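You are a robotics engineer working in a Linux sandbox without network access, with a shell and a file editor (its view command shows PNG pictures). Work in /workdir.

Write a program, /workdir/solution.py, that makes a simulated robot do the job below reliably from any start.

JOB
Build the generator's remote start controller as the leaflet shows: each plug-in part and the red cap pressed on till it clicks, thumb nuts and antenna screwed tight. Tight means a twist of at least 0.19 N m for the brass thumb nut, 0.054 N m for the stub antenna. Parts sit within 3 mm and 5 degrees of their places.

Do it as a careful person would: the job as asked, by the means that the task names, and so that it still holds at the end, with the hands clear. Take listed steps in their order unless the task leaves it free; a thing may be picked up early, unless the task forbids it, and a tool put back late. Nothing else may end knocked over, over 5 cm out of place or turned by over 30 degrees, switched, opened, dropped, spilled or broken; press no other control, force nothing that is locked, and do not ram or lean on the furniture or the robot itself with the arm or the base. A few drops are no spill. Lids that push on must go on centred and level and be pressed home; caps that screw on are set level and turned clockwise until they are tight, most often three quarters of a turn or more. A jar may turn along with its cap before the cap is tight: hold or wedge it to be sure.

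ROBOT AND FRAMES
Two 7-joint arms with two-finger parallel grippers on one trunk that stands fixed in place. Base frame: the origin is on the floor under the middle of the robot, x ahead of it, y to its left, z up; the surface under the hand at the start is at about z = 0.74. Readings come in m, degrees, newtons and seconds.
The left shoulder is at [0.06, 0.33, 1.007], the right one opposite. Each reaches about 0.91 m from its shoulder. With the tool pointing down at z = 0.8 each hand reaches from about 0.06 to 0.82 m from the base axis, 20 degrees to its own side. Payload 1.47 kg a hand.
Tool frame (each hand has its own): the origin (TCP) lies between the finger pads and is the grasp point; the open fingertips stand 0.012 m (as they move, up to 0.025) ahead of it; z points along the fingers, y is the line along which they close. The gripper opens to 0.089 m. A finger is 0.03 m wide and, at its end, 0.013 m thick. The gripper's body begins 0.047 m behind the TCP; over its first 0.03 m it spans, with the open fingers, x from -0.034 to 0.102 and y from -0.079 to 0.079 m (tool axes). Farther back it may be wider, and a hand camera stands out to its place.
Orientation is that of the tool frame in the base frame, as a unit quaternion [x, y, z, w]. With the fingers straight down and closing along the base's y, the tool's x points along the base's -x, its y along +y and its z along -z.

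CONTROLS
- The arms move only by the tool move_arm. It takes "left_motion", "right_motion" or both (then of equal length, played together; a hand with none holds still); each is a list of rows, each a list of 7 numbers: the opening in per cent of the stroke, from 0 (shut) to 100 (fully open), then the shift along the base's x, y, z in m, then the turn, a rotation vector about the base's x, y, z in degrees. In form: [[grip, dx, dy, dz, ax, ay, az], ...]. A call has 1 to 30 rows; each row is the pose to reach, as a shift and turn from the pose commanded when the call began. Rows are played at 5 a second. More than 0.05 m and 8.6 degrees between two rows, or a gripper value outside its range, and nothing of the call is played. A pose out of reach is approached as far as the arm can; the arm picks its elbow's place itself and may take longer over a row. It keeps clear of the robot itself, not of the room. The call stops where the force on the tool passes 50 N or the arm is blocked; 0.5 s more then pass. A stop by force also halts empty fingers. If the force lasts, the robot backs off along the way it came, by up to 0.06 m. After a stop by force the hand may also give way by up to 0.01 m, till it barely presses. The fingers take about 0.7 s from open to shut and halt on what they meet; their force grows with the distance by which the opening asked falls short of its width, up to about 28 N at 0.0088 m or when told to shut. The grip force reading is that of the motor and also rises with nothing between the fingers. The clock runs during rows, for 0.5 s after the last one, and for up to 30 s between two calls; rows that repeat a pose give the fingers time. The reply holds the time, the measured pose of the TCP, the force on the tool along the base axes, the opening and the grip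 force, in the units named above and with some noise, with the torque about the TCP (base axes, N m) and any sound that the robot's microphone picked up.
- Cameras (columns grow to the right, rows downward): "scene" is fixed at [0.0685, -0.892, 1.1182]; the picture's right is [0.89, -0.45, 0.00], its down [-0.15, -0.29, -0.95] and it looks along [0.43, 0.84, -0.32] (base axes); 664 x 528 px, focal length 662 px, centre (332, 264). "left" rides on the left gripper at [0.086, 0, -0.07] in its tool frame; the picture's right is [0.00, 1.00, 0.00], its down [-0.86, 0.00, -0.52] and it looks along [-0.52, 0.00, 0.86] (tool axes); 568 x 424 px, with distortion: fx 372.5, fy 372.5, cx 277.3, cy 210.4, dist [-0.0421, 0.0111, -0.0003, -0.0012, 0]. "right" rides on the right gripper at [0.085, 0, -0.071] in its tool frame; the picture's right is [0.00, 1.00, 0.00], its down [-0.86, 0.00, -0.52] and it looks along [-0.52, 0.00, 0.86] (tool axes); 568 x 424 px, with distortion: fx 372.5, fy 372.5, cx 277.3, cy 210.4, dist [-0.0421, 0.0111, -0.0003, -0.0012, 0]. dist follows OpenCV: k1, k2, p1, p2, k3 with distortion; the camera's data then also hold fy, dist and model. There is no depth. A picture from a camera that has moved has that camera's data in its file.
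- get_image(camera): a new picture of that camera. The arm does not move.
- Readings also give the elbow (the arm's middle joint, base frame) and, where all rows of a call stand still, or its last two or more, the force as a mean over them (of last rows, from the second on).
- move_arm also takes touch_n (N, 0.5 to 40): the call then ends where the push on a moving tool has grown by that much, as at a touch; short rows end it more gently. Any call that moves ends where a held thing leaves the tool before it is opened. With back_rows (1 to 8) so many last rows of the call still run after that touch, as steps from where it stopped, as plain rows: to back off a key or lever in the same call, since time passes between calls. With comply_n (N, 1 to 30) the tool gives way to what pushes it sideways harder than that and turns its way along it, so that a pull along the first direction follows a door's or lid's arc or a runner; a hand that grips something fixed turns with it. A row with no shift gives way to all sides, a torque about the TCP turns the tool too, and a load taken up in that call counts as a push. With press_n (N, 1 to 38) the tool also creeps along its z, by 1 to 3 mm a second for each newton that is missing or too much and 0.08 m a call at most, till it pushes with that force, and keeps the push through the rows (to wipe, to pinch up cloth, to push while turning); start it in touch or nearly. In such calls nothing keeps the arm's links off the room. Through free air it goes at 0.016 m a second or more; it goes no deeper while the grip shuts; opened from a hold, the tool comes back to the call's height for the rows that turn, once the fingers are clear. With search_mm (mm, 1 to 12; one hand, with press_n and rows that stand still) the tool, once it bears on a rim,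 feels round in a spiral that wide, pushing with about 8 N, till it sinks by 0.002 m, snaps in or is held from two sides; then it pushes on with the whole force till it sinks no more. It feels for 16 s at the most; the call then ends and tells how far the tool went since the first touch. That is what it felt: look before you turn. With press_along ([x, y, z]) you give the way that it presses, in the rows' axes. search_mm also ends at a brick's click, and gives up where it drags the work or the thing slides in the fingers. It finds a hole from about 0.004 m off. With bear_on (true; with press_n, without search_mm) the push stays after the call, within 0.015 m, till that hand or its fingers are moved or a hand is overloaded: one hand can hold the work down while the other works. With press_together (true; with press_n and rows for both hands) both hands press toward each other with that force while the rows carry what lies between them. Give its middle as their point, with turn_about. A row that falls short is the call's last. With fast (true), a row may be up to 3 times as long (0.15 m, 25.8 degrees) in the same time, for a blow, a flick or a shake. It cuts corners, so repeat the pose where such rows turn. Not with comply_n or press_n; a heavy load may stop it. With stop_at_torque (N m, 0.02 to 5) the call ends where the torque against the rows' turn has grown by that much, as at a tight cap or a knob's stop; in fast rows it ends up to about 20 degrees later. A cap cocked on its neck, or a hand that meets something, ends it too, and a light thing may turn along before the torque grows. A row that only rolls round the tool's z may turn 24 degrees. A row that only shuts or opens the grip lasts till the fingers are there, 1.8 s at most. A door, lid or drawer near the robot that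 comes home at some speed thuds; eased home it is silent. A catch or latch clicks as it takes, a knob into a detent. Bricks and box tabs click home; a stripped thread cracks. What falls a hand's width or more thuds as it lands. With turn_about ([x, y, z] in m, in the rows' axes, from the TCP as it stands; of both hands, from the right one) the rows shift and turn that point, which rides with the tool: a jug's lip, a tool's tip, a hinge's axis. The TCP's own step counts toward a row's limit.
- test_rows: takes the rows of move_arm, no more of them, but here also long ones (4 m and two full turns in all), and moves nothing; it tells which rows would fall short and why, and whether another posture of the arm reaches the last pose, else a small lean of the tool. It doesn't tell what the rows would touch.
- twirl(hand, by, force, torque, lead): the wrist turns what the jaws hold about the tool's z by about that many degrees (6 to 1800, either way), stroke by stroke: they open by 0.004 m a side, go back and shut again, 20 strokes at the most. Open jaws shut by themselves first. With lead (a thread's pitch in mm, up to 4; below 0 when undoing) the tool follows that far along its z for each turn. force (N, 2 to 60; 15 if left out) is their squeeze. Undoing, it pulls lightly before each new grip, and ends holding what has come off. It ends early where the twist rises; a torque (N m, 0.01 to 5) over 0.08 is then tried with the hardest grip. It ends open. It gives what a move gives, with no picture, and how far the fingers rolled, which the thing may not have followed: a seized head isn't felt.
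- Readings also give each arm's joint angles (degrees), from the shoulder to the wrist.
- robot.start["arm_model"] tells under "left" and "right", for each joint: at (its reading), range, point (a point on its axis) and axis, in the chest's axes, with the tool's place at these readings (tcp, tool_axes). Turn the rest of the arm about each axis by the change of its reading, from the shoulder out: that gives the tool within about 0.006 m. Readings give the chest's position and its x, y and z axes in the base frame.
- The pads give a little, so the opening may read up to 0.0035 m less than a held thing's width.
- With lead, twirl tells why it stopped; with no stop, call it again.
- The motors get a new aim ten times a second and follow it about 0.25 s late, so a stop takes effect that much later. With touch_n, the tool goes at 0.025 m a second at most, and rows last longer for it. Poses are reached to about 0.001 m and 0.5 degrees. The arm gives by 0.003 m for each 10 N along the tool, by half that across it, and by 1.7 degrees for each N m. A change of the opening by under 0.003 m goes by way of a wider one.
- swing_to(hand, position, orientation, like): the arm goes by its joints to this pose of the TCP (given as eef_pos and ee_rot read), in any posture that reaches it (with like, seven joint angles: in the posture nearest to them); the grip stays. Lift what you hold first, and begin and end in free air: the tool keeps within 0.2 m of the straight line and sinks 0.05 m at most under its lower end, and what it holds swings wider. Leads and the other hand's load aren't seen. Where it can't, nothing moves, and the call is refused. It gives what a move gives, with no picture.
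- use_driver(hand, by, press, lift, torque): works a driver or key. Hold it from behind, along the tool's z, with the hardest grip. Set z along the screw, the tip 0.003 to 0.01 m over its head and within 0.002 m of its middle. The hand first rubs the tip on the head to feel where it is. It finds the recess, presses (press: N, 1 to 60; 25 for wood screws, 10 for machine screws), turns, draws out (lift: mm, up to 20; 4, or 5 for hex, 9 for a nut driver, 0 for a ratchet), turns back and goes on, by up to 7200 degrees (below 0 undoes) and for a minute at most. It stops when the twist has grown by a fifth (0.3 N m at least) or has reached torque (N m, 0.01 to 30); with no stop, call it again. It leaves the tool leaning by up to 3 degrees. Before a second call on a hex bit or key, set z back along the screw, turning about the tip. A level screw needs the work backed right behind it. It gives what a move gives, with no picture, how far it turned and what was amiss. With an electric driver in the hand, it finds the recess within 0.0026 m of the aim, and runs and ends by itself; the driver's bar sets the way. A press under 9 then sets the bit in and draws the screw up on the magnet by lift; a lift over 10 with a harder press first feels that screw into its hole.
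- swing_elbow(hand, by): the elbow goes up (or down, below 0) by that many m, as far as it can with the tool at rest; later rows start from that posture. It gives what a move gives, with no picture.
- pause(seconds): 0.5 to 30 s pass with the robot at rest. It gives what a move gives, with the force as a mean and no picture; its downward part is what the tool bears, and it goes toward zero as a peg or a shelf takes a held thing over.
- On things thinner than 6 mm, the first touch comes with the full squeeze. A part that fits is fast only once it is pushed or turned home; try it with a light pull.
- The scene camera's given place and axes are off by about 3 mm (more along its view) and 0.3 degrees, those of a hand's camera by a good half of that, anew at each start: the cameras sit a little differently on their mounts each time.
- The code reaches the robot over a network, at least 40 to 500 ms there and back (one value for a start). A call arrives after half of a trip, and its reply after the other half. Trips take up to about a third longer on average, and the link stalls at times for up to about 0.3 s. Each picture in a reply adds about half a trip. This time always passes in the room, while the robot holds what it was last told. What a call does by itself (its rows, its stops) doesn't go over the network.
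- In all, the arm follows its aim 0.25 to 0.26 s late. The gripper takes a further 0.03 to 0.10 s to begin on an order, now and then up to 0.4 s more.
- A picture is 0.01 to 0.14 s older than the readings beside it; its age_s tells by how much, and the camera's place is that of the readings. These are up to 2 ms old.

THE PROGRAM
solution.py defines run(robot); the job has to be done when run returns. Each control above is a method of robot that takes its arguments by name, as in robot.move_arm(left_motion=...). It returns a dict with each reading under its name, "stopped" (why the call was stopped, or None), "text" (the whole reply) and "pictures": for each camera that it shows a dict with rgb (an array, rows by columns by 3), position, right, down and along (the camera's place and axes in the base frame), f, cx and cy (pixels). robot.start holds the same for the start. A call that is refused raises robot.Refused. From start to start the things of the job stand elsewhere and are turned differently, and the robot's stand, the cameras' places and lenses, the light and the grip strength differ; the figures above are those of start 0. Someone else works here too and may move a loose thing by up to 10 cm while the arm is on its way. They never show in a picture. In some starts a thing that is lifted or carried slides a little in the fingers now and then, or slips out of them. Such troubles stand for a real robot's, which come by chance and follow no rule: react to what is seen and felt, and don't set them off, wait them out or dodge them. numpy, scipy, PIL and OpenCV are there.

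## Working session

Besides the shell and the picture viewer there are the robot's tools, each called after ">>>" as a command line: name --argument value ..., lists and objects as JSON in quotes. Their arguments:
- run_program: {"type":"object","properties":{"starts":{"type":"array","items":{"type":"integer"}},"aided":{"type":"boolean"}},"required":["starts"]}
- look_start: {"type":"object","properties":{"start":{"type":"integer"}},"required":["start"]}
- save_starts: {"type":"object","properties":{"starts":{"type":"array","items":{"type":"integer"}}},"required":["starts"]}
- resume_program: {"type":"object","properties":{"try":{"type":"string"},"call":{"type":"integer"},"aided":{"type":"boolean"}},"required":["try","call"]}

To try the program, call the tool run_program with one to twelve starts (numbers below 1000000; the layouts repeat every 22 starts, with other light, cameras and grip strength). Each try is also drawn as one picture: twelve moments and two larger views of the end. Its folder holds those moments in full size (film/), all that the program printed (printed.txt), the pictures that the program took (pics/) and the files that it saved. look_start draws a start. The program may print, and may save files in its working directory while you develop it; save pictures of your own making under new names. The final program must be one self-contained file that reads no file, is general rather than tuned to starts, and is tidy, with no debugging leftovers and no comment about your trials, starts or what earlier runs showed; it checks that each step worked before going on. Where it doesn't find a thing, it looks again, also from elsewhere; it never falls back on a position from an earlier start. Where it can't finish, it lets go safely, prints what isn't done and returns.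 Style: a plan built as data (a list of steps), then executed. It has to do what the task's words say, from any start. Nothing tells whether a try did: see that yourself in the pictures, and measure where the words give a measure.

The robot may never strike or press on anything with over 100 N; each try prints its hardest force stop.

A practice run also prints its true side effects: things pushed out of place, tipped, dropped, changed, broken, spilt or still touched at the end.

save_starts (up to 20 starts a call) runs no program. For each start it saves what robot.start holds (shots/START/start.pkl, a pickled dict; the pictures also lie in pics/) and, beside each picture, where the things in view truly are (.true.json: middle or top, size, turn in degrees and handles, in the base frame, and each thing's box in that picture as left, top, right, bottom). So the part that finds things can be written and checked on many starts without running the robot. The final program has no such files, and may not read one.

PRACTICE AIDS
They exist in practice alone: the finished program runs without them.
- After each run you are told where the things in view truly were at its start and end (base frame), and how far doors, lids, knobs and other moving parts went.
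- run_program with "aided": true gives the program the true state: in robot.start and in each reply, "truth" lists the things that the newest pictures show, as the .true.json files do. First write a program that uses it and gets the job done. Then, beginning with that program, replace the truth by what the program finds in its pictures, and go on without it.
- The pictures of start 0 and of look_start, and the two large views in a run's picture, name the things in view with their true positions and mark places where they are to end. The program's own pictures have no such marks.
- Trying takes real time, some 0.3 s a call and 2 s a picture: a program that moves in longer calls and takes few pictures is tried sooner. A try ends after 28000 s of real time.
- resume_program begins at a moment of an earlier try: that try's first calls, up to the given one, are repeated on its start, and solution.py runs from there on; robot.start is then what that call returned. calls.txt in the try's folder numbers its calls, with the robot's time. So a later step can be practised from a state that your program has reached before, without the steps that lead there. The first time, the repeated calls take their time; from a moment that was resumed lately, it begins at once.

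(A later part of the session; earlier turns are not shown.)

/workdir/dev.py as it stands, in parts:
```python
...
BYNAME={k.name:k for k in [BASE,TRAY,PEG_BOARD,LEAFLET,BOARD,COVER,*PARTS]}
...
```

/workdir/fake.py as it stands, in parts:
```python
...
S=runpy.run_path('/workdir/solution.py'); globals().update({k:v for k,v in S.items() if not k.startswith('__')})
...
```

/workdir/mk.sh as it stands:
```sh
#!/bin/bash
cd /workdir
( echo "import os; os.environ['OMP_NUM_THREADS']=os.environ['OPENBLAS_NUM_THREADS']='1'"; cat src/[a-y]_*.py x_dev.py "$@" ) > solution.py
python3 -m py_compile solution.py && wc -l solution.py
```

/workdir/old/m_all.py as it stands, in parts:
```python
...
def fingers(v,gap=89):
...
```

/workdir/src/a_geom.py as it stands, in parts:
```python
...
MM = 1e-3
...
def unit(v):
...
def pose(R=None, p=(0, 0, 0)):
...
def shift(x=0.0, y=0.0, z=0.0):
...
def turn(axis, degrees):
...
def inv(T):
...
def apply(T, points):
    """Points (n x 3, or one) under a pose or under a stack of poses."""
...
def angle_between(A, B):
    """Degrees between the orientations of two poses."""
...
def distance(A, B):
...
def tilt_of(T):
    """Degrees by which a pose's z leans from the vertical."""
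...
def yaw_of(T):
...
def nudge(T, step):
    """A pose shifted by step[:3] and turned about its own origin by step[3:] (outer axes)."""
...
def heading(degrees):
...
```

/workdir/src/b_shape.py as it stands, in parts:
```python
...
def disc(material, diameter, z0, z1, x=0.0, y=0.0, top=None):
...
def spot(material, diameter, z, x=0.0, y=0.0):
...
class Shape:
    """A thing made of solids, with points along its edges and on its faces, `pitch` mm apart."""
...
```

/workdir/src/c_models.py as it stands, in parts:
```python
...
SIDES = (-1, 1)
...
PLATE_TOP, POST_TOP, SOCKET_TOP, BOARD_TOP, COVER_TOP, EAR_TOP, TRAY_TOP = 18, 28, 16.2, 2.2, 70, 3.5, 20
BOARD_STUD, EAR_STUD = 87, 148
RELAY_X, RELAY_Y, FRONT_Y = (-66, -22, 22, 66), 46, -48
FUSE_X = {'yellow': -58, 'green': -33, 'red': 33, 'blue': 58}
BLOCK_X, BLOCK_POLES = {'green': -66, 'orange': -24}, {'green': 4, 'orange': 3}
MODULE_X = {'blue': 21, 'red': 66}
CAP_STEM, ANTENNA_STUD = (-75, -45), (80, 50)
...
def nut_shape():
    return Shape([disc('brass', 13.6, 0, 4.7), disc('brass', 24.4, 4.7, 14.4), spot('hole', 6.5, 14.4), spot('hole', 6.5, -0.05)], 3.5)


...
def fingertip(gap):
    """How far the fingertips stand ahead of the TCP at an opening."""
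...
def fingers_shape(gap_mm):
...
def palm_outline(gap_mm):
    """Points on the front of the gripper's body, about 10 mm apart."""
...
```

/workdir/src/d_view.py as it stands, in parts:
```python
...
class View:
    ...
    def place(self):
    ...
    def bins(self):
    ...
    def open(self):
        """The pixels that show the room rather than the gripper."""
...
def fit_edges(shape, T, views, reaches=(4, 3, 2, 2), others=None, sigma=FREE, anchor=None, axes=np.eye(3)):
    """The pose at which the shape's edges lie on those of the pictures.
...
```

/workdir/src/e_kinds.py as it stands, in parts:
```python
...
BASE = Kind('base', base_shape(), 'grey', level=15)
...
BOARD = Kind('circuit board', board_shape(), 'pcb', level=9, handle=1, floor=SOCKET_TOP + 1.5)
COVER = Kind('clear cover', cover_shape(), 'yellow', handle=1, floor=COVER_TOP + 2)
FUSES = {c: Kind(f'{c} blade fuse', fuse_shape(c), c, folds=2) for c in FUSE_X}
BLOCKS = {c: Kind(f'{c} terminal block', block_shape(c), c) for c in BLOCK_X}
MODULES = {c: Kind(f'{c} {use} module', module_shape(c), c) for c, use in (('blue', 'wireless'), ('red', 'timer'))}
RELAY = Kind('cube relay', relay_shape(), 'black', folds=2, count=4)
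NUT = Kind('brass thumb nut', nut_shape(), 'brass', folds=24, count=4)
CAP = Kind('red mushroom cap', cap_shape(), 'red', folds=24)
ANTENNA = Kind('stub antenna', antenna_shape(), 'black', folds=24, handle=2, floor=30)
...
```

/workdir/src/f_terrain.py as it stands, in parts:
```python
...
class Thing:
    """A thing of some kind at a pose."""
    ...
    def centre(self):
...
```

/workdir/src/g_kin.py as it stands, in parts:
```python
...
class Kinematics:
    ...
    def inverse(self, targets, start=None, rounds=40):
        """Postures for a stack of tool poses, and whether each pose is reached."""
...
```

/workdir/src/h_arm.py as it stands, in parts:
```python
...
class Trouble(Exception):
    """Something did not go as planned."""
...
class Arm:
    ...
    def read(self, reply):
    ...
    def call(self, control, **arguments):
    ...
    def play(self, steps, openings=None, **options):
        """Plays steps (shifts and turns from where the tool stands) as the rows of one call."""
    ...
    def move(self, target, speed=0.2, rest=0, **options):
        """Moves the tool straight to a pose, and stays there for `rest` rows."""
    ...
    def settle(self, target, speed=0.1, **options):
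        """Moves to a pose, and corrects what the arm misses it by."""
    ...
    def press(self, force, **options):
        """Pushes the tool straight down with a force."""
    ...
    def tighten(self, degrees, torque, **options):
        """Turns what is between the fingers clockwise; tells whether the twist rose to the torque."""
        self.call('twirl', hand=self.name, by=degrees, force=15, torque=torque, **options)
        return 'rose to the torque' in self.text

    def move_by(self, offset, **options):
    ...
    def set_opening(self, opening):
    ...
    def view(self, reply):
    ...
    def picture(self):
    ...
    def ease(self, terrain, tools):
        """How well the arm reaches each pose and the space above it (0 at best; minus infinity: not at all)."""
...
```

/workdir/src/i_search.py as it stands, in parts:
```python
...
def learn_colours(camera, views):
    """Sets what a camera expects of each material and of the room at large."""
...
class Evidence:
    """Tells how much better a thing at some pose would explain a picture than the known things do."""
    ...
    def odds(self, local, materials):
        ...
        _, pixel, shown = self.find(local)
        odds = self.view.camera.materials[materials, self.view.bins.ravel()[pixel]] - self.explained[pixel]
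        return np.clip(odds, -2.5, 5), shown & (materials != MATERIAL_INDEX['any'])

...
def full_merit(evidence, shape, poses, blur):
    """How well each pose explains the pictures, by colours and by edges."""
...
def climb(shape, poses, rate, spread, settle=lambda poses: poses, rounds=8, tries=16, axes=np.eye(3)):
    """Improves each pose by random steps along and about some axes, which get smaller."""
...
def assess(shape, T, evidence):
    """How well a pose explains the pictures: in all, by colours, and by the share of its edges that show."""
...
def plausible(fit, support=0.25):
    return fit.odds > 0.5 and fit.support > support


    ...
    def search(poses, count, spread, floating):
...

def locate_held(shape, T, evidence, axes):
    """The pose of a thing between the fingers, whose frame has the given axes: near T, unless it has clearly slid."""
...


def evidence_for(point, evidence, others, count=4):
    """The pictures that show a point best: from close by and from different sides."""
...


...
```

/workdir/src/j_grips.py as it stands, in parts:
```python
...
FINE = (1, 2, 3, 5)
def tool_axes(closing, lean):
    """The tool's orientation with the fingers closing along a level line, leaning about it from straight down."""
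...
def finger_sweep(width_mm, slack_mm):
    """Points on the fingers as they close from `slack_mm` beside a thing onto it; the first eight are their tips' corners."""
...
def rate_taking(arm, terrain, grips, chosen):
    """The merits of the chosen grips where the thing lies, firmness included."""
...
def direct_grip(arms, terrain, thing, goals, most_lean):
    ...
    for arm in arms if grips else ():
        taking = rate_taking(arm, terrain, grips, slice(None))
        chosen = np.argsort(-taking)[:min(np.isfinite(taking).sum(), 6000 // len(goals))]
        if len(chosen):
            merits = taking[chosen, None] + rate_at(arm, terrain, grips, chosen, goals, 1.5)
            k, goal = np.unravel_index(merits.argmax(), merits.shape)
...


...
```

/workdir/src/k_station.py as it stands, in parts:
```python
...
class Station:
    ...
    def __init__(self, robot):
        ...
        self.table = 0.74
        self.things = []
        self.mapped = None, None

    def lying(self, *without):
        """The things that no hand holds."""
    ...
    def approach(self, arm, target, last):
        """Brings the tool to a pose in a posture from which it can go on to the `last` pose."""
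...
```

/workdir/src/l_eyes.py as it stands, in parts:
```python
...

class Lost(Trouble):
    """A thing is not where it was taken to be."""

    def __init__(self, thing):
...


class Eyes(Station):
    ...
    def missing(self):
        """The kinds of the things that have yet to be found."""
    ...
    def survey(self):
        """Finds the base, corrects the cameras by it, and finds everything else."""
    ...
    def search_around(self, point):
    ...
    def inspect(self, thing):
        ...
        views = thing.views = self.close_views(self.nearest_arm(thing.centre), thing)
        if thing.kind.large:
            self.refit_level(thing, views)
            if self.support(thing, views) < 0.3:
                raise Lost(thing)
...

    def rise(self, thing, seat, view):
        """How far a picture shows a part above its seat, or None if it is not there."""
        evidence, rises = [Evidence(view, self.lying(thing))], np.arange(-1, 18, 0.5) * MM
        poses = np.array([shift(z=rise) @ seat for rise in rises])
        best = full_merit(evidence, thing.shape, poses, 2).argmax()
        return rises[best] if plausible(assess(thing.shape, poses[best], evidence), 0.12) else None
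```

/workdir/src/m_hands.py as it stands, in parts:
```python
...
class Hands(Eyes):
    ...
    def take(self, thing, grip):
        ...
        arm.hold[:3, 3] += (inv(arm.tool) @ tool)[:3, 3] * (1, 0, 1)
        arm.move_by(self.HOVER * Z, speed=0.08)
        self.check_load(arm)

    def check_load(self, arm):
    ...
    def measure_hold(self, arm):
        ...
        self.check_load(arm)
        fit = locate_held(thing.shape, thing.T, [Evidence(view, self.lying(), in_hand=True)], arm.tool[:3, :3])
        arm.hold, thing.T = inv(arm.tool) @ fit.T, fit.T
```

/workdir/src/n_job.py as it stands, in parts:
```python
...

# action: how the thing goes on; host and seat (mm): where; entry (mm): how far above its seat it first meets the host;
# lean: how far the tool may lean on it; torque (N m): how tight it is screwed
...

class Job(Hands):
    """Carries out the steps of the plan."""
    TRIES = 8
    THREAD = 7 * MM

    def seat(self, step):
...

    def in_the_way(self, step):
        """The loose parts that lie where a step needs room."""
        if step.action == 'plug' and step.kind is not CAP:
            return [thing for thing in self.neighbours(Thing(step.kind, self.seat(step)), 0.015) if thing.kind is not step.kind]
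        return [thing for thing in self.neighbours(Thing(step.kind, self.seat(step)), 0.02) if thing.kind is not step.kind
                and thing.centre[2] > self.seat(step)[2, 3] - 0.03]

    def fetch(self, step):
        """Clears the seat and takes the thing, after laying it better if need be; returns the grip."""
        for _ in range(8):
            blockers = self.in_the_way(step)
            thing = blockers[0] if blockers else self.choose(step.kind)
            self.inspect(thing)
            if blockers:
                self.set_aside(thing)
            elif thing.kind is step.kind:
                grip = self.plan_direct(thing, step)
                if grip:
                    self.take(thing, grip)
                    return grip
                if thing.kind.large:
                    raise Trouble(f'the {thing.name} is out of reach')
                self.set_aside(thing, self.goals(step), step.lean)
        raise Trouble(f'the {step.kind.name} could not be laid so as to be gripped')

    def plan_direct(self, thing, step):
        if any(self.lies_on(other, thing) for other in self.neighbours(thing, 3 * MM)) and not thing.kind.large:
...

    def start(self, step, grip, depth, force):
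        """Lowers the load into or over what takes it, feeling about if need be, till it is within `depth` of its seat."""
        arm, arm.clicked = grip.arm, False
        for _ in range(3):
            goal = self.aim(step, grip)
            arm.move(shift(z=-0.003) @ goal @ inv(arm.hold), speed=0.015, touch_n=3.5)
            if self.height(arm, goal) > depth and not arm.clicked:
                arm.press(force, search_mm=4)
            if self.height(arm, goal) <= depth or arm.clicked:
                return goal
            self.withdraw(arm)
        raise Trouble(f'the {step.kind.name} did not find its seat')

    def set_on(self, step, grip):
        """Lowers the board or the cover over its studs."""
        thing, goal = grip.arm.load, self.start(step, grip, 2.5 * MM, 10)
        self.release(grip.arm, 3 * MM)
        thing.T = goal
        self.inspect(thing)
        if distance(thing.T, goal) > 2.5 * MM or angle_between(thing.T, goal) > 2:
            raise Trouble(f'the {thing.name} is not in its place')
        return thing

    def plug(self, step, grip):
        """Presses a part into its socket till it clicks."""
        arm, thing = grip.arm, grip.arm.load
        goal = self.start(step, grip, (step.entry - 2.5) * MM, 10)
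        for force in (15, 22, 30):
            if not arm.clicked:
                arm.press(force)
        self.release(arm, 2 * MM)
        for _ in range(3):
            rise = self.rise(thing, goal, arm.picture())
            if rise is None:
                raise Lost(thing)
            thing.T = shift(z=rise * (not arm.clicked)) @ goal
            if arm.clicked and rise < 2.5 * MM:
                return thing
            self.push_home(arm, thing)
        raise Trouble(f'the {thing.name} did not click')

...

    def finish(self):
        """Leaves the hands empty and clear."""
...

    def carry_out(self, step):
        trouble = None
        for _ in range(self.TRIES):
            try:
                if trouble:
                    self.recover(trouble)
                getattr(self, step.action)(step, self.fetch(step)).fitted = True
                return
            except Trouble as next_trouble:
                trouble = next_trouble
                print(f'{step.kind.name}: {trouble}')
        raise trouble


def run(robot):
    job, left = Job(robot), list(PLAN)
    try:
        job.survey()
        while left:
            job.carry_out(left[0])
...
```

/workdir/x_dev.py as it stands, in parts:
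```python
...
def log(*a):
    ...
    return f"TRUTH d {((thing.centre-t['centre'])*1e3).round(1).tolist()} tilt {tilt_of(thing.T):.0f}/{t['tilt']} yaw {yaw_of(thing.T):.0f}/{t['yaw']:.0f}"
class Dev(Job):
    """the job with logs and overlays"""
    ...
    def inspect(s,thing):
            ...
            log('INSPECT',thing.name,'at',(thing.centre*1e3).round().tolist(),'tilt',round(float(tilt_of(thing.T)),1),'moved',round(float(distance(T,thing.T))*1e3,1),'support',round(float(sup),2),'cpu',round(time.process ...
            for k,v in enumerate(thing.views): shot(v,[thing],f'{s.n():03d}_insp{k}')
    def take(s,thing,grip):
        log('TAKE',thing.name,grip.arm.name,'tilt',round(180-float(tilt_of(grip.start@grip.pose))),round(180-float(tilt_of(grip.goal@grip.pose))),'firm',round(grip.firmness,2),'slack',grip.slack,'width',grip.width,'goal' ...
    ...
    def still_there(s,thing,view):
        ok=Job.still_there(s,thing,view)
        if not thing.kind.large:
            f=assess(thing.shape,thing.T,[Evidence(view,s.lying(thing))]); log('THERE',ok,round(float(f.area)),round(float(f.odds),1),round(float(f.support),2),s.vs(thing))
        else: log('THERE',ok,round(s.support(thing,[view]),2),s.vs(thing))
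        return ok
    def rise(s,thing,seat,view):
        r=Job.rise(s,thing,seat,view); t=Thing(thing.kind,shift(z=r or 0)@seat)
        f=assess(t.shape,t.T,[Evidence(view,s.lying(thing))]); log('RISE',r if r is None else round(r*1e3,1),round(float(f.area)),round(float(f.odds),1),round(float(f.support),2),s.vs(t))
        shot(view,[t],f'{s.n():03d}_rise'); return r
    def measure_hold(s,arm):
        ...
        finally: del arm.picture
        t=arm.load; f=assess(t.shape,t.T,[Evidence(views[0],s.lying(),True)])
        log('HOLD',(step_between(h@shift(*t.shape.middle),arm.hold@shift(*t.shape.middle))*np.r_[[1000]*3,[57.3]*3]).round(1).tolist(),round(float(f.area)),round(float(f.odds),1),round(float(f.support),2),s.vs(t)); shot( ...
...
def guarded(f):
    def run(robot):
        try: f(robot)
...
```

```bash
cd /workdir; cp -r src old/src_021b; python3 - <<'E'
import re
def sub(path,old,new,count=1):
    s=open(path).read(); assert s.count(old)>=1,(path,old); assert count!=1 or s.count(old)==1,(path,old,s.count(old)); open(path,'w').write(s.replace(old,new))
sub('src/c_models.py',"""    return Shape([disc('brass', 13.6, 0, 4.7), disc('brass', 24.4, 4.7, 14.4), spot('hole', 6.5, 14.4), spot('hole', 6.5, -0.05)], 3.5)""",
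"""    return Shape([disc('brass', 13.6, 0, 4.7), disc('brass', 24.6, 4.7, 13.4), disc('brass', 24.6, 13.4, 14.4, top=23.4),
                  spot('hole', 6.5, 14.4), spot('hole', 6.5, -0.05)], 3.5)""")
sub('src/i_search.py',"""        odds = self.view.camera.materials[materials, self.view.bins.ravel()[pixel]] - self.explained[pixel]
        return""","""        camera, bins = self.view.camera, self.view.bins.ravel()[pixel]
        likelihood = camera.materials[materials, bins]
        odds = np.maximum(likelihood - self.explained[pixel], np.minimum(likelihood - camera.room[bins], 0))
        return""")
sub('src/i_search.py',"""    return fit.odds > 0.5 and fit.support > support""","""    \"\"\"Whether enough of a fit's edges show: the less its colours speak for it, the more must.\"\"\"
    return fit.support > support + 0.35 * max(0.5 - fit.odds, 0)""")
s=open('src/i_search.py').read()
a=s.index('def locate_held'); b=s.index('def evidence_for')
s=s[:a]+'''def locate_held(shape, T, evidence, closing, upward):
    """The pose of a thing between the fingers: near T, unless it has clearly slid down or turned.

    `upward` is the way that was up when it was taken. Its place is well known that way, and badly seen along the line of sight."""
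    def frame(z):
        x = unit(np.cross(closing, z))
        return np.array([x, closing, np.cross(x, closing)]).T

    def doubt(poses):
        aside, _, up = ((apply(poses, shape.middle) - middle) @ frame(Z) / MM).T
        return shape.radius / 0.018 * (10 * aside ** 2 + np.maximum(-15 * up, 75 * up) + 6 * angle_between(poses, T))

    middle = apply(T, shape.middle)
    poses = np.array([shift(*-drop * frame(Z)[:, 2]) @ T for drop in np.linspace(0, 0.01, 24)])
    for blur, size, kept in ((3, 3, 24), (3, 1.5, 12), (1, 0.7, 6)):
        poses, scores = climb(shape, poses[:kept], lambda trials: full_merit([evidence], shape, trials, blur) - doubt(trials),
                              size * np.array([MM, 0.1 * MM, MM, 0.002, 0.04, 0.002]), axes=frame(Z))
        poses = poses[np.argsort(-scores)]
    sigma, axes = (1 * MM, 0.3 * MM, 0.12 * MM, 0.01, 0.03, 0.01), frame(upward + unit(evidence.view.eye - middle))
    near, slid = (assess(shape, fit_edges(shape, start, [evidence.view], reaches, None, sigma, axes=axes), [evidence])
                  for start, reaches in ((T, (4, 3, 2, 2)), (poses[0], (2, 2, 2))))
    return slid if slid.support > near.support + 0.05 and slid.merit - doubt(slid.T) > near.merit else near


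'''+s[b:]
open('src/i_search.py','w').write(s)
sub('src/m_hands.py',"""        fit = locate_held(thing.shape, thing.T, [Evidence(view, self.lying(), in_hand=True)], arm.tool[:3, :3])""",
"""        upward = thing.T[:3, :3] @ arm.source[2, :3]
        fit = locate_held(thing.shape, thing.T, Evidence(view, self.lying(), in_hand=True), arm.tool[:3, 1], upward)""")
sub('src/m_hands.py',"""        arm.move_by(self.HOVER * Z, speed=0.08)
        self.check_load(arm)
""","""        arm.move_by(self.HOVER * Z, touch_n=15)
        self.check_load(arm)
        if arm.stopped:
            self.release(arm, grip.slack)
            raise Trouble(f'the {thing.name} did not come free')
""")
sub('src/h_arm.py',"""        \"\"\"Turns what is between the fingers clockwise; tells whether the twist rose to the torque.\"\"\"
        self.call('twirl', hand=self.name, by=degrees, force=15, torque=torque, **options)
        return 'rose to the torque' in self.text""","""        \"\"\"Turns what is between the fingers clockwise; tells after how many degrees the twist rose to the torque, if it did.\"\"\"
        self.call('twirl', hand=self.name, by=degrees, force=15, torque=torque, **options)
        return float(re.search(r'rolled: *(-?[\\d.]+)', self.text)[1]) if 'rose to the torque' in self.text else math.inf""")
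sub('src/l_eyes.py',"""class Lost(Trouble):
    \"\"\"A thing is not where it was taken to be.\"\"\"
""","""class Misplaced(Trouble):
    \"\"\"A thing has to be taken up again.\"\"\"


class Lost(Misplaced):
    \"\"\"A thing is not where it was taken to be.\"\"\"
""")
sub('src/l_eyes.py',"""        if thing.kind.large:
            return self.support(thing, [view]) > 0.25
""","""        if any(other.kind is thing.kind and distance(other.T, thing.T) < 3 * MM for other in self.given_up):
            return True
        if thing.kind.large:
            return self.support(thing, [view]) > 0.25
""")
sub('src/l_eyes.py',"""    def rise(self, thing, seat, view):
        \"\"\"How far a picture shows a part above its seat, or None if it is not there.\"\"\"
        evidence, rises = [Evidence(view, self.lying(thing))], np.arange(-1, 18, 0.5) * MM""","""    def rise(self, thing, seat, views):
        \"\"\"How far some pictures show a part above its seat, or None if they do not show it there.\"\"\"
        evidence, rises = [Evidence(view, self.lying(thing)) for view in views], np.arange(-1, 18, 0.5) * MM""")
sub('src/l_eyes.py',"""plausible(assess(thing.shape, poses[best], evidence), 0.12) else None""","""plausible(assess(thing.shape, poses[best], evidence)) else None""")
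sub('src/k_station.py',"        self.things = []\n","        self.things, self.given_up = [], []\n")
sub('src/j_grips.py',"""        taking = rate_taking(arm, terrain, grips, slice(None))
        chosen = np.argsort""","""        taking = rate_taking(arm, terrain, grips, slice(None))
        if thing.kind is ANTENNA:
            taking[np.linalg.norm(grips.poses[:, :2, 3], axis=1) > MM] = -np.inf
        chosen = np.argsort""")

s=open('src/n_job.py').read()
a=s.index('# action: how'); b=s.index('class Job')
s=s[:a]+'''# The ways in which things go on: the method that puts one on its seat, and the method that makes sure of it there.
SET_ON, PLUG_IN, SCREW_ON = ('lower_on', 'check_place'), ('press_in', 'click_home'), ('thread_on', 'screw_tight')

# torque (N m): how tight it is screwed; pitch (mm); tips (mm): how far above the seat the fingertips turn it
Thread = collections.namedtuple('Thread', 'torque pitch tips')
NUT_THREAD, ANTENNA_THREAD = Thread(0.27, 1.0, 5), Thread(0.085, 0.7, 55)

# host and seat (mm): where the thing goes; entry (mm): how far above its seat it first meets the host;
# lean (degrees): how far the tool may lean on it
Step = collections.namedtuple('Step', 'way kind host seat entry lean thread', defaults=(0, None))

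PLAN = [
    Step(SET_ON, BOARD, BASE, (0, 0, POST_TOP), 19),
    *[Step(SCREW_ON, NUT, BASE, (a * BOARD_STUD, 0, POST_TOP + BOARD_TOP), 17, thread=NUT_THREAD) for a in SIDES],
    *[Step(PLUG_IN, FUSES[colour], BOARD, (x, 0, SOCKET_TOP), 11.2, 55) for colour, x in FUSE_X.items()],
    *[Step(PLUG_IN, BLOCKS[colour], BOARD, (x, FRONT_Y, SOCKET_TOP), 8, 15) for colour, x in BLOCK_X.items()],
    *[Step(PLUG_IN, MODULES[colour], BOARD, (x, FRONT_Y, SOCKET_TOP), 7.2, 15) for colour, x in MODULE_X.items()],
    *[Step(PLUG_IN, RELAY, BOARD, (x, RELAY_Y, SOCKET_TOP), 8, 15) for x in RELAY_X],
    Step(SET_ON, COVER, BASE, (0, 0, PLATE_TOP), 21, 35),
    *[Step(SCREW_ON, NUT, BASE, (a * EAR_STUD, 0, PLATE_TOP + EAR_TOP), 17, thread=NUT_THREAD) for a in SIDES],
    Step(PLUG_IN, CAP, COVER, (*CAP_STEM, 75), 10, 10),
    Step(SCREW_ON, ANTENNA, COVER, (*ANTENNA_STUD, 72.8), 11, thread=ANTENNA_THREAD),
]


'''+s[b:]
a=s.index('    def in_the_way'); b=s.index('    def plan_direct')
s=s[:a]+'''    def in_the_way(self, step):
        """The loose parts that lie where a step needs room; those of its own kind last."""
        seat = self.seat(step)
        things = [thing for thing in self.neighbours(Thing(step.kind, seat), 0.02) if thing.centre[2] > seat[2, 3] - 0.03]
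        return sorted(things, key=lambda thing: thing.kind is step.kind)

    def fetch(self, step):
        """Clears the seat and takes the thing, after laying it better if need be; returns the grip."""
        for _ in range(8):
            blockers = self.in_the_way(step)
            thing = blockers[0] if blockers else self.choose(step.kind)
            self.inspect(thing)
            if thing.kind is step.kind and len(blockers) < 2:
                grip = self.plan_direct(thing, step)
                if grip:
                    self.take(thing, grip)
                    return grip
                if thing.kind.large:
                    raise Trouble(f'the {thing.name} is out of reach')
                self.set_aside(thing, self.goals(step), step.lean)
            elif blockers:
                self.set_aside(thing)
        raise Trouble(f'the {step.kind.name} could not be laid so as to be gripped')

'''+s[b:]
a=s.index('    def start('); b=s.index('    def finish')
s=s[:a]+'''    def start(self, step, grip, depth, force):
        """Lowers the load into or over what takes it, feeling about if need be, till it is within `depth` of its seat."""
        arm, arm.clicked = grip.arm, False
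        for _ in range(3):
            goal = self.aim(step, grip)
            arm.move(shift(z=-0.003) @ goal @ inv(arm.hold), speed=0.015, touch_n=3.5)
            if self.height(arm, goal) > depth and not arm.clicked:
                arm.press(force, search_mm=4)
            if self.height(arm, goal) <= depth or arm.clicked:
                return SimpleNamespace(thing=arm.load, arm=arm, goal=goal, width=arm.gap)
            self.withdraw(arm)
        raise Trouble(f'the {step.kind.name} did not find its seat')

    def find_rise(self, placed):
        """How far a part stands above its seat, seen from where the hand is or else from two sides."""
        thing = placed.thing
        rise = self.rise(thing, placed.goal, [placed.arm.picture()])
        if rise is None:
            rise = self.rise(thing, placed.goal, self.close_views(placed.arm, thing))
        if rise is None:
            raise Lost(thing)
        thing.T = shift(z=rise) @ placed.goal
        return rise

    def lower_on(self, step, grip):
        """Lowers the board or the cover over its studs."""
        placed = self.start(step, grip, self.HOME, 10)
        self.release(grip.arm, 3 * MM)
        return placed

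    def check_place(self, step, placed):
        """Makes sure that the board or the cover lies in its place."""
        thing = placed.thing
        thing.T = placed.goal
        self.inspect(thing)
        if distance(thing.T, placed.goal) > self.HOME or angle_between(thing.T, placed.goal) > 2:
            raise Misplaced(f'the {thing.name} is not in its place')

    def press_in(self, step, grip):
        """Presses a part into its socket."""
        arm, placed = grip.arm, self.start(step, grip, step.entry * MM - self.HOME, 10)
        for force in (15, 22):
            if not arm.clicked:
                arm.press(force)
        placed.home, placed.pushed = arm.clicked and abs(self.height(arm, placed.goal)) < self.HOME, False
        self.release(arm, 2 * MM)
        return placed

    def click_home(self, step, placed):
        """Makes sure that a part has clicked home; if not, pushes it with the shut fingers."""
        for _ in range(2):
            if placed.home or self.find_rise(placed) < self.HOME and (placed.arm.clicked or placed.pushed):
                placed.thing.T = placed.goal
                return
            self.push(placed.arm, placed.thing)
            placed.pushed = True
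        raise Trouble(f'the {step.kind.name} did not click')

    def push(self, arm, thing):
        """Presses on the top of a part with the shut fingers."""
        top = apply(thing.T, thing.shape.high * Z)
        tools = np.array([pose(thing.T[:3, :3] @ tool_axes(heading(yaw), 0), top + fingertip(0) * Z) for yaw in range(0, 360, 90)])
        room = self.terrain(thing).room(apply(shift(z=-0.01) @ tools, fingers_shape(0).outside), 3, FINE)
        tool = tools[np.argmax(arm.ease(self.terrain(), tools) + room / MM - angle_between(tools, arm.tool) / 360)]
        arm.set_opening(0)
        self.approach(arm, shift(z=0.035) @ tool, tool)
        arm.move(shift(z=-0.004) @ tool, speed=0.02, touch_n=4)
        for force in (20, 35):
            arm.press(force)
            if arm.clicked:
                break
        self.withdraw(arm)
        arm.set_opening(0.05)

    def thread_on(self, step, grip):
        """Sets a nut or the antenna on its stud; the antenna is given two turns to stand by itself."""
        arm, placed = grip.arm, self.start(step, grip, self.THREAD + self.HOME, 8)
        if step.kind is ANTENNA:
            arm.tighten(720, step.thread.torque, lead=step.thread.pitch)
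        self.release(arm, 2.5 * MM)
        placed.thing.T = shift(z=self.THREAD) @ placed.goal
        return placed

    def screw_tight(self, step, placed):
        """Turns a nut or the antenna down its stud till it is tight, and makes sure that it is down."""
        arm, thing, rise = placed.arm, placed.thing, self.find_rise(placed)
        tool, span = self.longest_roll(placed, step.thread.tips * MM)
        arm.set_opening(placed.width + 6 * MM)
        self.approach(arm, shift(z=self.HOVER) @ tool, tool)
        try:
            arm.settle(shift(z=thing.shape.high[2] + rise + 0.004 - step.thread.tips * MM) @ tool)
            arm.move(tool, touch_n=5)
            if distance(arm.tool, tool) > self.HOME:
                raise Trouble(f'the fingers met something on their way down to the {thing.name}')
            tight = self.run_down(placed, step.thread, tool, span, 360 * rise / MM / step.thread.pitch)
        finally:
            arm.set_opening(placed.width + 6 * MM)
            self.withdraw(arm)
        if not tight or (self.rise(thing, placed.goal, [arm.picture()]) or 0) > self.HOME:
            raise Trouble(f'the {thing.name} did not get tight')
        thing.T = placed.goal

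    def longest_roll(self, placed, tips):
        """The longest clockwise roll around a part that the open fingers have room for: the tool's first pose, and the degrees."""
        arm, terrain, width = placed.arm, self.terrain(placed.thing), round(placed.width / MM)
        first = pose(tool_axes(Y, 0), placed.goal[:3, 3] + (fingertip(placed.width) + tips) * Z)
        yaws = arm.kinematics.inverse(first[None])[0][0, 6] - np.arange(-160, 161, 2)
        tools = nudge(first, np.radians(yaws)[:, None] * np.r_[0, 0, 0, Z])
        free = terrain.room(apply(tools, finger_sweep(width, 2)), 3, FINE) > 1.9 * MM
        free &= terrain.room(apply(tools, palm_outline(width)), 1, (3,)) > 2.9 * MM
        spans = np.array([2 * np.argmin(np.r_[free[k:k + 70], False]) - 2 for k in range(len(free))])
        best = np.argmax(spans - angle_between(tools, arm.tool) / 60)
        if spans[best] < 14:
            raise Trouble(f'there is no room to turn the {placed.thing.name}')
        return tools[best], spans[best]

    def run_down(self, placed, thread, tool, span, expected):
        """Turns a part in strokes of `span` degrees from the tool's pose; tells whether it got tight."""
        arm = placed.arm
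        if span > 100:
            return any(self.twist(placed, thread, tool, 1500, lead=thread.pitch) for _ in range(4))
        rolls = np.linspace(0, -math.radians(span), 1 + math.ceil(span / 23))
        angles = np.r_[rolls, rolls[-1], rolls[::-1]]
        openings = placed.width + np.where(np.arange(len(angles)) <= len(rolls), -4 * MM, 5 * MM)
        repeats, due = 30 // len(angles), True
        for turned in np.arange(0, expected + 1200, span * repeats):
            if due and self.twist(placed, thread, tool, min(span, 46) - 4):
                return True
            arm.move(tool)
            arm.play(np.tile(angles[:, None] * np.r_[0, 0, 0, Z], (repeats, 1)), np.tile(openings, repeats), stop_at_torque=0.1)
            due = arm.stopped or turned > expected + 360
        return False

    def twist(self, placed, thread, tool, degrees, **options):
        """Turns a part from the tool's pose, which is centred on it meanwhile; tells whether it is too tight to turn at all."""
        arm = placed.arm
        for _ in range(4):
            arm.set_opening(placed.width + 5 * MM)
            arm.move(tool)
            rolled, closing = arm.tighten(int(degrees), thread.torque, **options), arm.tool[:3, 1]
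            tool[:3, 3] += closing * (closing @ (arm.tool[:3, 3] - tool[:3, 3]))
            if not 6 < rolled < math.inf:
                return rolled <= 6
        return False

    def recover(self, trouble):
        """Gets the hands empty and clear after some trouble, and looks for what has gone missing."""
        if isinstance(trouble, Lost):
            self.things.remove(trouble.thing)
            self.given_up.append(trouble.thing)
        for arm in self.arms:
            if arm.tool[2, 3] < self.table + 0.2:
                self.withdraw(arm)
            if arm.load:
                self.check_load(arm)
                self.put_down(arm, arm.source)
        if isinstance(trouble, Lost):
            self.search_around(np.r_[trouble.thing.centre[:2], self.table])

'''+s[b:]
a=s.index('    def carry_out'); b=s.index('def run(robot)')
s=s[:a]+'''    def carry_out(self, step):
        """Does one step, and tries again after any trouble."""
        put, secure = (getattr(self, name) for name in step.way)
        trouble = placed = None
        for _ in range(self.TRIES):
            try:
                if trouble:
                    self.recover(trouble)
                placed = placed or put(step, self.fetch(step))
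                secure(step, placed)
                placed.thing.fitted = True
                return
            except Trouble as next_trouble:
                trouble, placed = next_trouble, None if isinstance(next_trouble, Misplaced) else placed
                print(f'{step.kind.name}: {trouble}')
        raise trouble


'''+s[b:]
s=s.replace("    THREAD = 7 * MM\n","    THREAD = 7 * MM  # how far above its seat a thread begins\n    HOME = 2.5 * MM  # how near its seat a thing counts as on it\n")
open('src/n_job.py','w').write(s)

sub('x_dev.py',"""    def rise(s,thing,seat,view):
        r=Job.rise(s,thing,seat,view); t=Thing(thing.kind,shift(z=r or 0)@seat)
        f=assess(t.shape,t.T,[Evidence(view,s.lying(thing))]); log('RISE',r if r is None else round(r*1e3,1),round(float(f.area)),round(float(f.odds),1),round(float(f.support),2),s.vs(t))
        shot(view,[t],f'{s.n():03d}_rise'); return r""","""    def rise(s,thing,seat,views):
        r=Job.rise(s,thing,seat,views); t=Thing(thing.kind,shift(z=r or 0)@seat)
        f=assess(t.shape,t.T,[Evidence(view,s.lying(thing)) for view in views]); log('RISE',r if r is None else round(r*1e3,1),len(views),round(float(f.area)),round(float(f.odds),1),round(float(f.support),2),s.vs(t))
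        shot(views[0],[t],f'{s.n():03d}_rise'); s.dump('rise',thing,seat,views); return r
    def dump(s,tag,thing,T,views,**more):
        pickle.dump(dict(name=thing.name,T=T,views=[pack(v,s) for v in views],things=[(t.name,t.T,t.fitted) for t in s.lying(thing)],truth=s.left.robot.truth,
            cams=[(a.camera.fix,a.camera.balance) for a in s.arms],**more),open(f'd_{s.n():04d}_{tag}.pkl','wb'))
    def longest_roll(s,placed,tips):
        r=Job.longest_roll(s,placed,tips); log('ROLL',round(yaw_of(r[0])),r[1]); return r
    def twist(s,*a,**k):
        r=Job.twist(s,*a,**k); log('TWIST',r); return r
    def push(s,arm,thing):
        log('PUSH'); Job.push(s,arm,thing)""")
sub('x_dev.py',"""        t=arm.load; f=assess(""","""        t=arm.load; s.dump('hold',t,arm.tool@h,views,tool=arm.tool,source=arm.source); f=assess(""")
sub('x_dev.py',"""            for k,v in enumerate(thing.views): shot(v,[thing],f'{s.n():03d}_insp{k}')""","""            for k,v in enumerate(thing.views): shot(v,[thing],f'{s.n():03d}_insp{k}')
            s.dump('insp',thing,T,thing.views)""")
sub('x_dev.py',"""        ok=Job.still_there(s,thing,view)
""","""        ok=Job.still_there(s,thing,view)
        if not ok: s.dump('there',thing,thing.T,[view]); shot(view,[thing],f'{s.n():03d}_there')
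""")
sub('x_dev.py',"class Dev(Job):","""def pack(v,S):
    return dict(png=cv2.imencode('.png',v.rgb)[1],stated=v.stated,f=v.f,centre=v.centre,dist=v.dist,cam=int(v.camera is S.right.camera),gripper=[(s.__dict__,T) for s,T in v.gripper.placed])
class Dev(Job):""")
E
cat > x_all.py <<'E'
@guarded
def run(robot):
    spy=Spy(robot); spy.first=robot.start; S=Dev(spy); S.TRIES=5; bad=[]
    S.survey(); log('SURVEYED',spy.last['time_s'],'cpu',round(time.process_time()),'missing',[k.name for k in S.missing()]); save(S,spy,'s-1')
    for t in S.things: log('THING',t.name,(t.centre*1e3).round().tolist(),round(float(tilt_of(t.T))))
    for k,step in enumerate(PLAN):
        if 2200<=START<4400 and k<15: continue
        log('=== STEP',k,step.kind.name,'cpu',round(time.process_time()))
        try: S.carry_out(step); save(S,spy,f's{k}')
        except Trouble as e:
            log('GAVE UP',e); bad.append(k)
            try: S.recover(None)
            except Trouble as e: log('RECOVER FAILED',e)
            if k in (0,15) or len(bad)>3: break
    print('ALL DONE' if not bad else f'GAVE UP {bad}')
    S.finish()
E
./mk.sh x_all.py; cat fake.py | head -60; sed -n 1,60p t4.py
```

```text
2475 solution.py
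# a kinematic stand-in for the robot, to catch slips of the pen before a real try
import pickle,sys,os,numpy as np,runpy
st=int(sys.argv[1]); d=f'/tmp/fake_start{st}'; os.makedirs(d,exist_ok=True); os.chdir(d)
S=runpy.run_path('/workdir/solution.py'); globals().update({k:v for k,v in S.items() if not k.startswith('__')})
class Fake:
    class Refused(Exception): pass
    def __init__(s):
        s.start=pickle.load(open(f'/workdir/shots/{st}/start.pkl','rb')); s.a={h:Arm(s,h) for h in('left','right')}; s.t=0
    def rep(s):
        r=dict(stopped=None,text='',time_s=round(s.t,1))
        for h,a in s.a.items():
            r.update({h+'_eef_pos':a.tool[:3,3],h+'_ee_rot':Rotation.from_matrix(a.tool[:3,:3]).as_quat(),h+'_joint angles':a.joints,h+'_finger_gap':a.gap,h+'_contact_force':[0,0,0],h+'_torque':[0,0,0],h+'_grasp_force':0})
        return r
    def move_arm(s,left_motion=None,right_motion=None,**kw):
        for h,m in(('left',left_motion),('right',right_motion)):
            if m:
                assert len(m)<=30
                a=s.a[h]; T0=a.tool
                for r in m:
                    a.tool=nudge(T0,np.r_[r[1:4],np.radians(r[4:])]); q,ok=a.kinematics.inverse(a.tool[None],a.joints,10); a.joints=q[0]
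                a.gap=r[0]/100*STROKE; s.t+=0.2*len(m)+0.7
        return s.rep()
    def swing_to(s,hand,position,orientation,like):
        a=s.a[hand]; a.tool=pose(Rotation.from_quat(orientation).as_matrix(),position); s.t+=1.2+np.abs(a.joints-like).max()/50; a.joints=np.array(like); return s.rep()
    def twirl(s,**kw): return s.rep()
    def pause(s,**kw): return s.rep()
    def get_image(s,camera):
        p=dict(s.start['pictures'][camera]); T=s.a[camera].tool@s.a[camera].mount
        p.update(position=T[:3,3],right=T[:3,0],down=T[:3,1],along=T[:3,2]); return dict(text='',pictures={camera:p})
S['run'](Fake())
exec(open('dev.py').read())
from multiprocessing import Pool
class R: pass
def short(n): return ''.join(w[0] for w in n.split())
def one(st):
    r=R(); r.start=pickle.load(open(f'shots/{st}/start.pkl','rb')); S=Job(r)
    S.things=[Thing(BYNAME[n],T) for n,T in pickle.load(open('cal.pkl','rb'))[st]['things']+pickle.load(open('parts.pkl','rb'))[st]]
    o=[]; t0=time.time()
    S.inspect=lambda t:None
    def take(t,g):
        g.arm.load=t; S.cur=t; o.append(f'{short(t.name)}{g.arm.name[0].upper()}{180-tilt_of(g.start@g.pose):.0f}/{180-tilt_of(g.goal@g.pose):.0f} f{g.firmness:.1f} s{g.slack*1e3:.0f}'+('' if g.firmness<1 or g.slack<0.003 else '*'))
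    def put(a,goal):
        h=apply(goal,a.load.shape.corners)[:,2].min(); t=a.load; h-=S.terrain(t).height(apply(goal,t.shape.middle)); t.T=shift(z=-h)@goal; a.load=None
        o[-1]=o[-1].rstrip('*')+f'>{tilt_of(goal):.0f}'+(f'^{h*1e3:.0f}' if h>0.001 else '')
    S.take,S.put_down=take,put
    for step in PLAN:
        if not re.match(os.environ.get('ONLY',''),short(step.kind.name)) and step.kind is not BOARD:
            for t in [t for t in S.things if t.kind is step.kind and not t.fitted][:1]: t.T=S.seat(step); t.fitted=True
            continue
        if not [t for t in S.things if t.kind is step.kind and not t.fitted]: o.append('missing '+step.kind.name); continue
        try:
            g=S.fetch(step); t=g.arm.load; t.T=S.seat(step); t.fitted=True; g.arm.load=None
        except Trouble as e: o.append('!!! '+str(e)); t=S.choose(step.kind); t.T=S.seat(step); t.fitted=True
    print(st,'|'.join(x for x in o if not x.endswith('*') and re.match(os.environ.get('ONLY',''),x)),round(time.time()-t0),flush=True)
with Pool(2) as p: out=p.map(one,[int(a) for a in sys.argv[1:]] or range(22),1)
```

```bash
cd /workdir; sed -i 's/            arm.move(tool, touch_n=5)/            arm.move(tool, speed=0.025, touch_n=5)/' src/n_job.py; ./mk.sh x_all.py; cat dev.py; cat > t16.py <<'E'
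exec(open('dev.py').read())
class R: pass
for st in (0,2,5):
    r=R(); r.start=pickle.load(open(f'shots/{st}/start.pkl','rb')); S=Job(r)
    S.things=[Thing(BYNAME[n],T) for n,T in pickle.load(open('cal.pkl','rb'))[st]['things']+pickle.load(open('parts.pkl','rb'))[st]]
    o=[]
    for step in PLAN:
        t=S.choose(step.kind); t.T=S.seat(step)
        if step.thread:
            for arm in S.arms:
                try:
                    tool,span=S.longest_roll(SimpleNamespace(arm=arm,thing=t,goal=t.T,width=0.0247 if step.kind is NUT else 0.008),step.thread.tips*MM); o.append((round(yaw_of(tool)),int(span)))
                except Trouble as e: o.append('none')
        t.fitted=True
    print(st,o)
arm=S.left; v=arm.first_view; learn_colours(arm.camera,[v])
for k in (NUT,COVER):
    t0=time.time(); f=locate_held(k.shape,arm.tool@shift(z=0.03)@turn(X,180),Evidence(v,[],True),arm.tool[:3,1],Z); print(f.merit,f.support,time.time()-t0)
E
python3 t16.py
```

```text
2475 solution.py
import json,glob,pickle,time,sys,os
os.environ['OMP_NUM_THREADS']=os.environ['OPENBLAS_NUM_THREADS']='1'
for _f in sorted(glob.glob('/workdir/src/[a-y]_*.py')): exec(compile(open(_f).read(),_f,'exec'))
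cv2.setNumThreads(1)
from mont import mont
np.set_printoptions(precision=3,suppress=True,linewidth=170)
MOUNT0=pose(np.array([[0,1,0],[-0.8563,0,-0.5166],[-0.5166,0,0.8563]]).T,(0.086,0,-0.07))
def load_view(f,cam,gap=89):
    p=json.load(open(f[:-4]+'.json')); p['rgb']=cv2.imread(f)[...,::-1]
    v=View(p,cam); v.name=f
    if 'scene' not in f:
        T=v.stated@inv(MOUNT0); v.gripper=Hull([(s,T) for s in fingers_shape(round(gap)).solids+knuckles(gap)])
    return v
def load_run(d,start=False):
    cams={h:Camera() for h in('left','right')}
    return [load_view(f,cams[f[:-4].split('_')[-1]]) for f in sorted(glob.glob(d+'/pics/*.png')) if 'scene' not in f and (start or '/000_' not in f)],cams
def truth(st):
    th={}
    for c in ['scene','left','right']:
        for t in json.load(open(f'/workdir/shots/{st%22}/pics/000_{c}.true.json'))['things']: th[(t['name'],tuple(t['centre']))]=t
    return list(th.values())
def showfix(c): return step_between(np.eye(4),c.fix)*np.r_[[1000]*3,[57.3]*3]
def ortho(view,T,xr,yr,z=0,res=0.25,grid=10):
    xs=np.arange(xr[0],xr[1],res); ys=np.arange(yr[1],yr[0],-res)
    P=np.stack(np.broadcast_arrays(xs[None],ys[:,None],z),-1)*MM
    uv=view.project(apply(T,P.reshape(-1,3))).reshape(len(ys),len(xs),2)
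    im=cv2.remap(view.rgb,uv.astype(np.float32),None,cv2.INTER_CUBIC)[...,::-1].copy()
    if grid:
        for x in range(int(np.ceil(xr[0]/grid))*grid,xr[1],grid):
            u=int((x-xr[0])/res)
            for y in range(int(np.ceil(yr[0]/grid))*grid,yr[1],grid):
                cv2.drawMarker(im,(u,int((yr[1]-y)/res)),(255,0,255),cv2.MARKER_CROSS,4)
                if x==0: cv2.putText(im,str(y),(2,int((yr[1]-y)/res)+4),0,0.35,(0,255,255))
            cv2.putText(im,str(x),(u-8,10),0,0.35,(0,255,255))
    return im
def overlay(view,items,scale=3,half=None,centre=None,gamma=0.8):
    im=view.rgb[...,::-1]; o=np.zeros(2)
    if half:
        c=view.project(apply(items[0][1],items[0][0].middle) if centre is None else centre); o=np.round(c-half)
        im=cv2.warpAffine(np.ascontiguousarray(im),np.array([[1,0,-o[0]],[0,1,-o[1]]]),(2*half,2*half))
    im=cv2.resize(im,None,fx=scale,fy=scale,interpolation=cv2.INTER_CUBIC)
    im=(255*(im/255.)**gamma).astype('uint8')
    for k,(s,T) in enumerate(items):
        seen=s.edges_seen(apply(inv(T),view.eye))
        P=s.edges.points[seen]; d=s.edges.spans[seen]*0.3
        ok=apply(inv(view.place)@T,P)[:,2]>0.02
        a=(view.project(apply(T,P-d))-o+0.5)*scale-0.5; b=(view.project(apply(T,P+d))-o+0.5)*scale-0.5
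        for p,q in zip(a[ok],b[ok]):
            if np.abs(p).max()<5000 and np.abs(q).max()<5000: cv2.line(im,tuple((p*16).astype(int)),tuple((q*16).astype(int)),(255,255,0) if k==0 else (255,0,255),1,cv2.LINE_AA,4)
    return np.ascontiguousarray(im[::-1,::-1])
def sdir(st): return (glob.glob(f'/workdir/runs/009_start{st}')+glob.glob(f'/workdir/runs/010_start{st}'))[0]
def survey(st):
    d=sdir(st); cams={h:Camera() for h in('left','right')}
    V={h:[load_view(f,cams[h]) for f in sorted(glob.glob(d+f'/pics/*{h}.png'))] for h in cams}
    data=pickle.load(open(d+'/data.pkl','rb'))
    th={(t['name'],tuple(t['centre'])):t for n,ts in data['truths'] for t in ts}
    for t in truth(st): th[(t['name'],tuple(t['centre']))]=t
    return V,cams,list(th.values())
BYNAME={k.name:k for k in [BASE,TRAY,PEG_BOARD,LEAFLET,BOARD,COVER,*PARTS]}
def scene(st):
    C=pickle.load(open('/workdir/cal.pkl','rb'))
    V,cams,th=survey(st)
    for h in cams: cams[h].fix,cams[h].balance=C[st][h][1:]; learn_colours(cams[h],V[h])
    things=[Thing(BYNAME[n],T) for n,T in C[st]['things']]
    return V,cams,th,things
0 [(95, 20), (96, 20), (101, 16), (102, 18), (116, 48), (115, 48), (116, 50), (116, 50), (-179, 138), (-179, 138)]
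2 [(98, 22), (97, 20), (104, 18), (103, 18), (114, 48), (114, 48), (117, 52), (116, 50), (179, 138), (-180, 138)]
5 [(98, 20), (97, 18), (104, 22), (105, 22), (116, 50), (115, 48), (115, 48), (115, 48), (180, 138), (180, 138)]
-845.25415 0.21003638 0.8752458095550537
-5725.1274 0.07166721 4.0545079708099365
```

```bash
cd /workdir; python3 - <<'E'
def sub(path,old,new):
    s=open(path).read(); assert s.count(old)==1,(path,old,s.count(old)); open(path,'w').write(s.replace(old,new))
sub('src/n_job.py',"finger_sweep(width, 2)), 3, FINE) > 1.9 * MM","finger_sweep(width, 2)), 3, FINE) > 0.9 * MM")
sub('src/n_job.py',"""        return tools[best], spans[best]
""","""        span = min(spans[best], self.ROLL * round(spans[best] / self.ROLL))
        return nudge(tools[best], math.radians(span - spans[best]) / 2 * np.r_[0, 0, 0, Z]), span
""")
sub('src/n_job.py',"1 + math.ceil(span / 23))","1 + math.ceil(span / self.ROLL))")
sub('src/n_job.py',"-4 * MM, 5 * MM)","-4 * MM, 4.5 * MM)")
sub('src/n_job.py',"""            arm.set_opening(placed.width + 5 * MM)
            arm.move(tool)""","""            arm.set_opening(placed.width + 4.5 * MM)
            arm.move(tool)""")
sub('src/n_job.py',"""        arm.set_opening(placed.width + 6 * MM)
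        self.approach""","""        arm.set_opening(placed.width + 5 * MM)
        self.approach""")
sub('src/n_job.py',"""            arm.set_opening(placed.width + 6 * MM)
            self.withdraw""","""            arm.set_opening(placed.width + 5 * MM)
            self.withdraw""")
sub('src/n_job.py',"    HOME = 2.5","    ROLL = 23  # degrees that the wrist rolls in one row\n    HOME = 2.5")
sub('src/n_job.py',"""            arm.move(tool)
            arm.play(np.tile""","""            arm.opening = openings[-1]
            arm.move(tool)
            arm.play(np.tile""")
E
sed -i 's/for st in (0,2,5)/for st in (0,2,5,7,9)/; /^arm=S.left/,$d' t16.py; python3 t16.py; sed -n '/def run_down/,/def twist/p' src/n_job.py
```

```text
0 [(99, 23), (98, 23), (104, 23), (105, 23), (115, 46), (114, 46), (114, 46), (114, 46), (-179, 138), (-179, 138)]
2 [(101, 23), (100, 23), (104, 23), (104, 23), (113, 46), (113, 46), (114, 46), (114, 46), (179, 138), (-180, 138)]
5 [(101, 23), (101, 23), (108, 36), (104, 23), (114, 46), (114, 46), (114, 46), (114, 46), (180, 138), (180, 138)]
7 [(102, 23), (102, 23), (104, 23), (104, 23), (115, 46), (115, 46), (114, 46), (114, 46), (179, 138), (-179, 138)]
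9 [(100, 23), (99, 23), (102, 23), (103, 23), (115, 46), (114, 46), (114, 46), (114, 46), (-179, 138), (180, 138)]
    def run_down(self, placed, thread, tool, span, expected):
        """Turns a part in strokes of `span` degrees from the tool's pose; tells whether it got tight."""
        arm = placed.arm
        if span > 100:
            return any(self.twist(placed, thread, tool, 1500, lead=thread.pitch) for _ in range(4))
        rolls = np.linspace(0, -math.radians(span), 1 + math.ceil(span / self.ROLL))
        angles = np.r_[rolls, rolls[-1], rolls[::-1]]
        openings = placed.width + np.where(np.arange(len(angles)) <= len(rolls), -4 * MM, 4.5 * MM)
        repeats, due = 30 // len(angles), True
        for turned in np.arange(0, expected + 1200, span * repeats):
            if due and self.twist(placed, thread, tool, min(span, 46) - 4):
                return True
            arm.opening = openings[-1]
            arm.move(tool)
            arm.play(np.tile(angles[:, None] * np.r_[0, 0, 0, Z], (repeats, 1)), np.tile(openings, repeats), stop_at_torque=0.1)
            due = arm.stopped or turned > expected + 360
        return False

    def twist(self, placed, thread, tool, degrees, **options):
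```

```bash
cd /workdir; ./mk.sh x_all.py; (while true; do free -m | awk '/Mem/{print strftime("%H:%M"),$3}'; sleep 60; done > mem.txt 2>&1 &) ; echo ok
```

```text
2478 solution.py
ok
```

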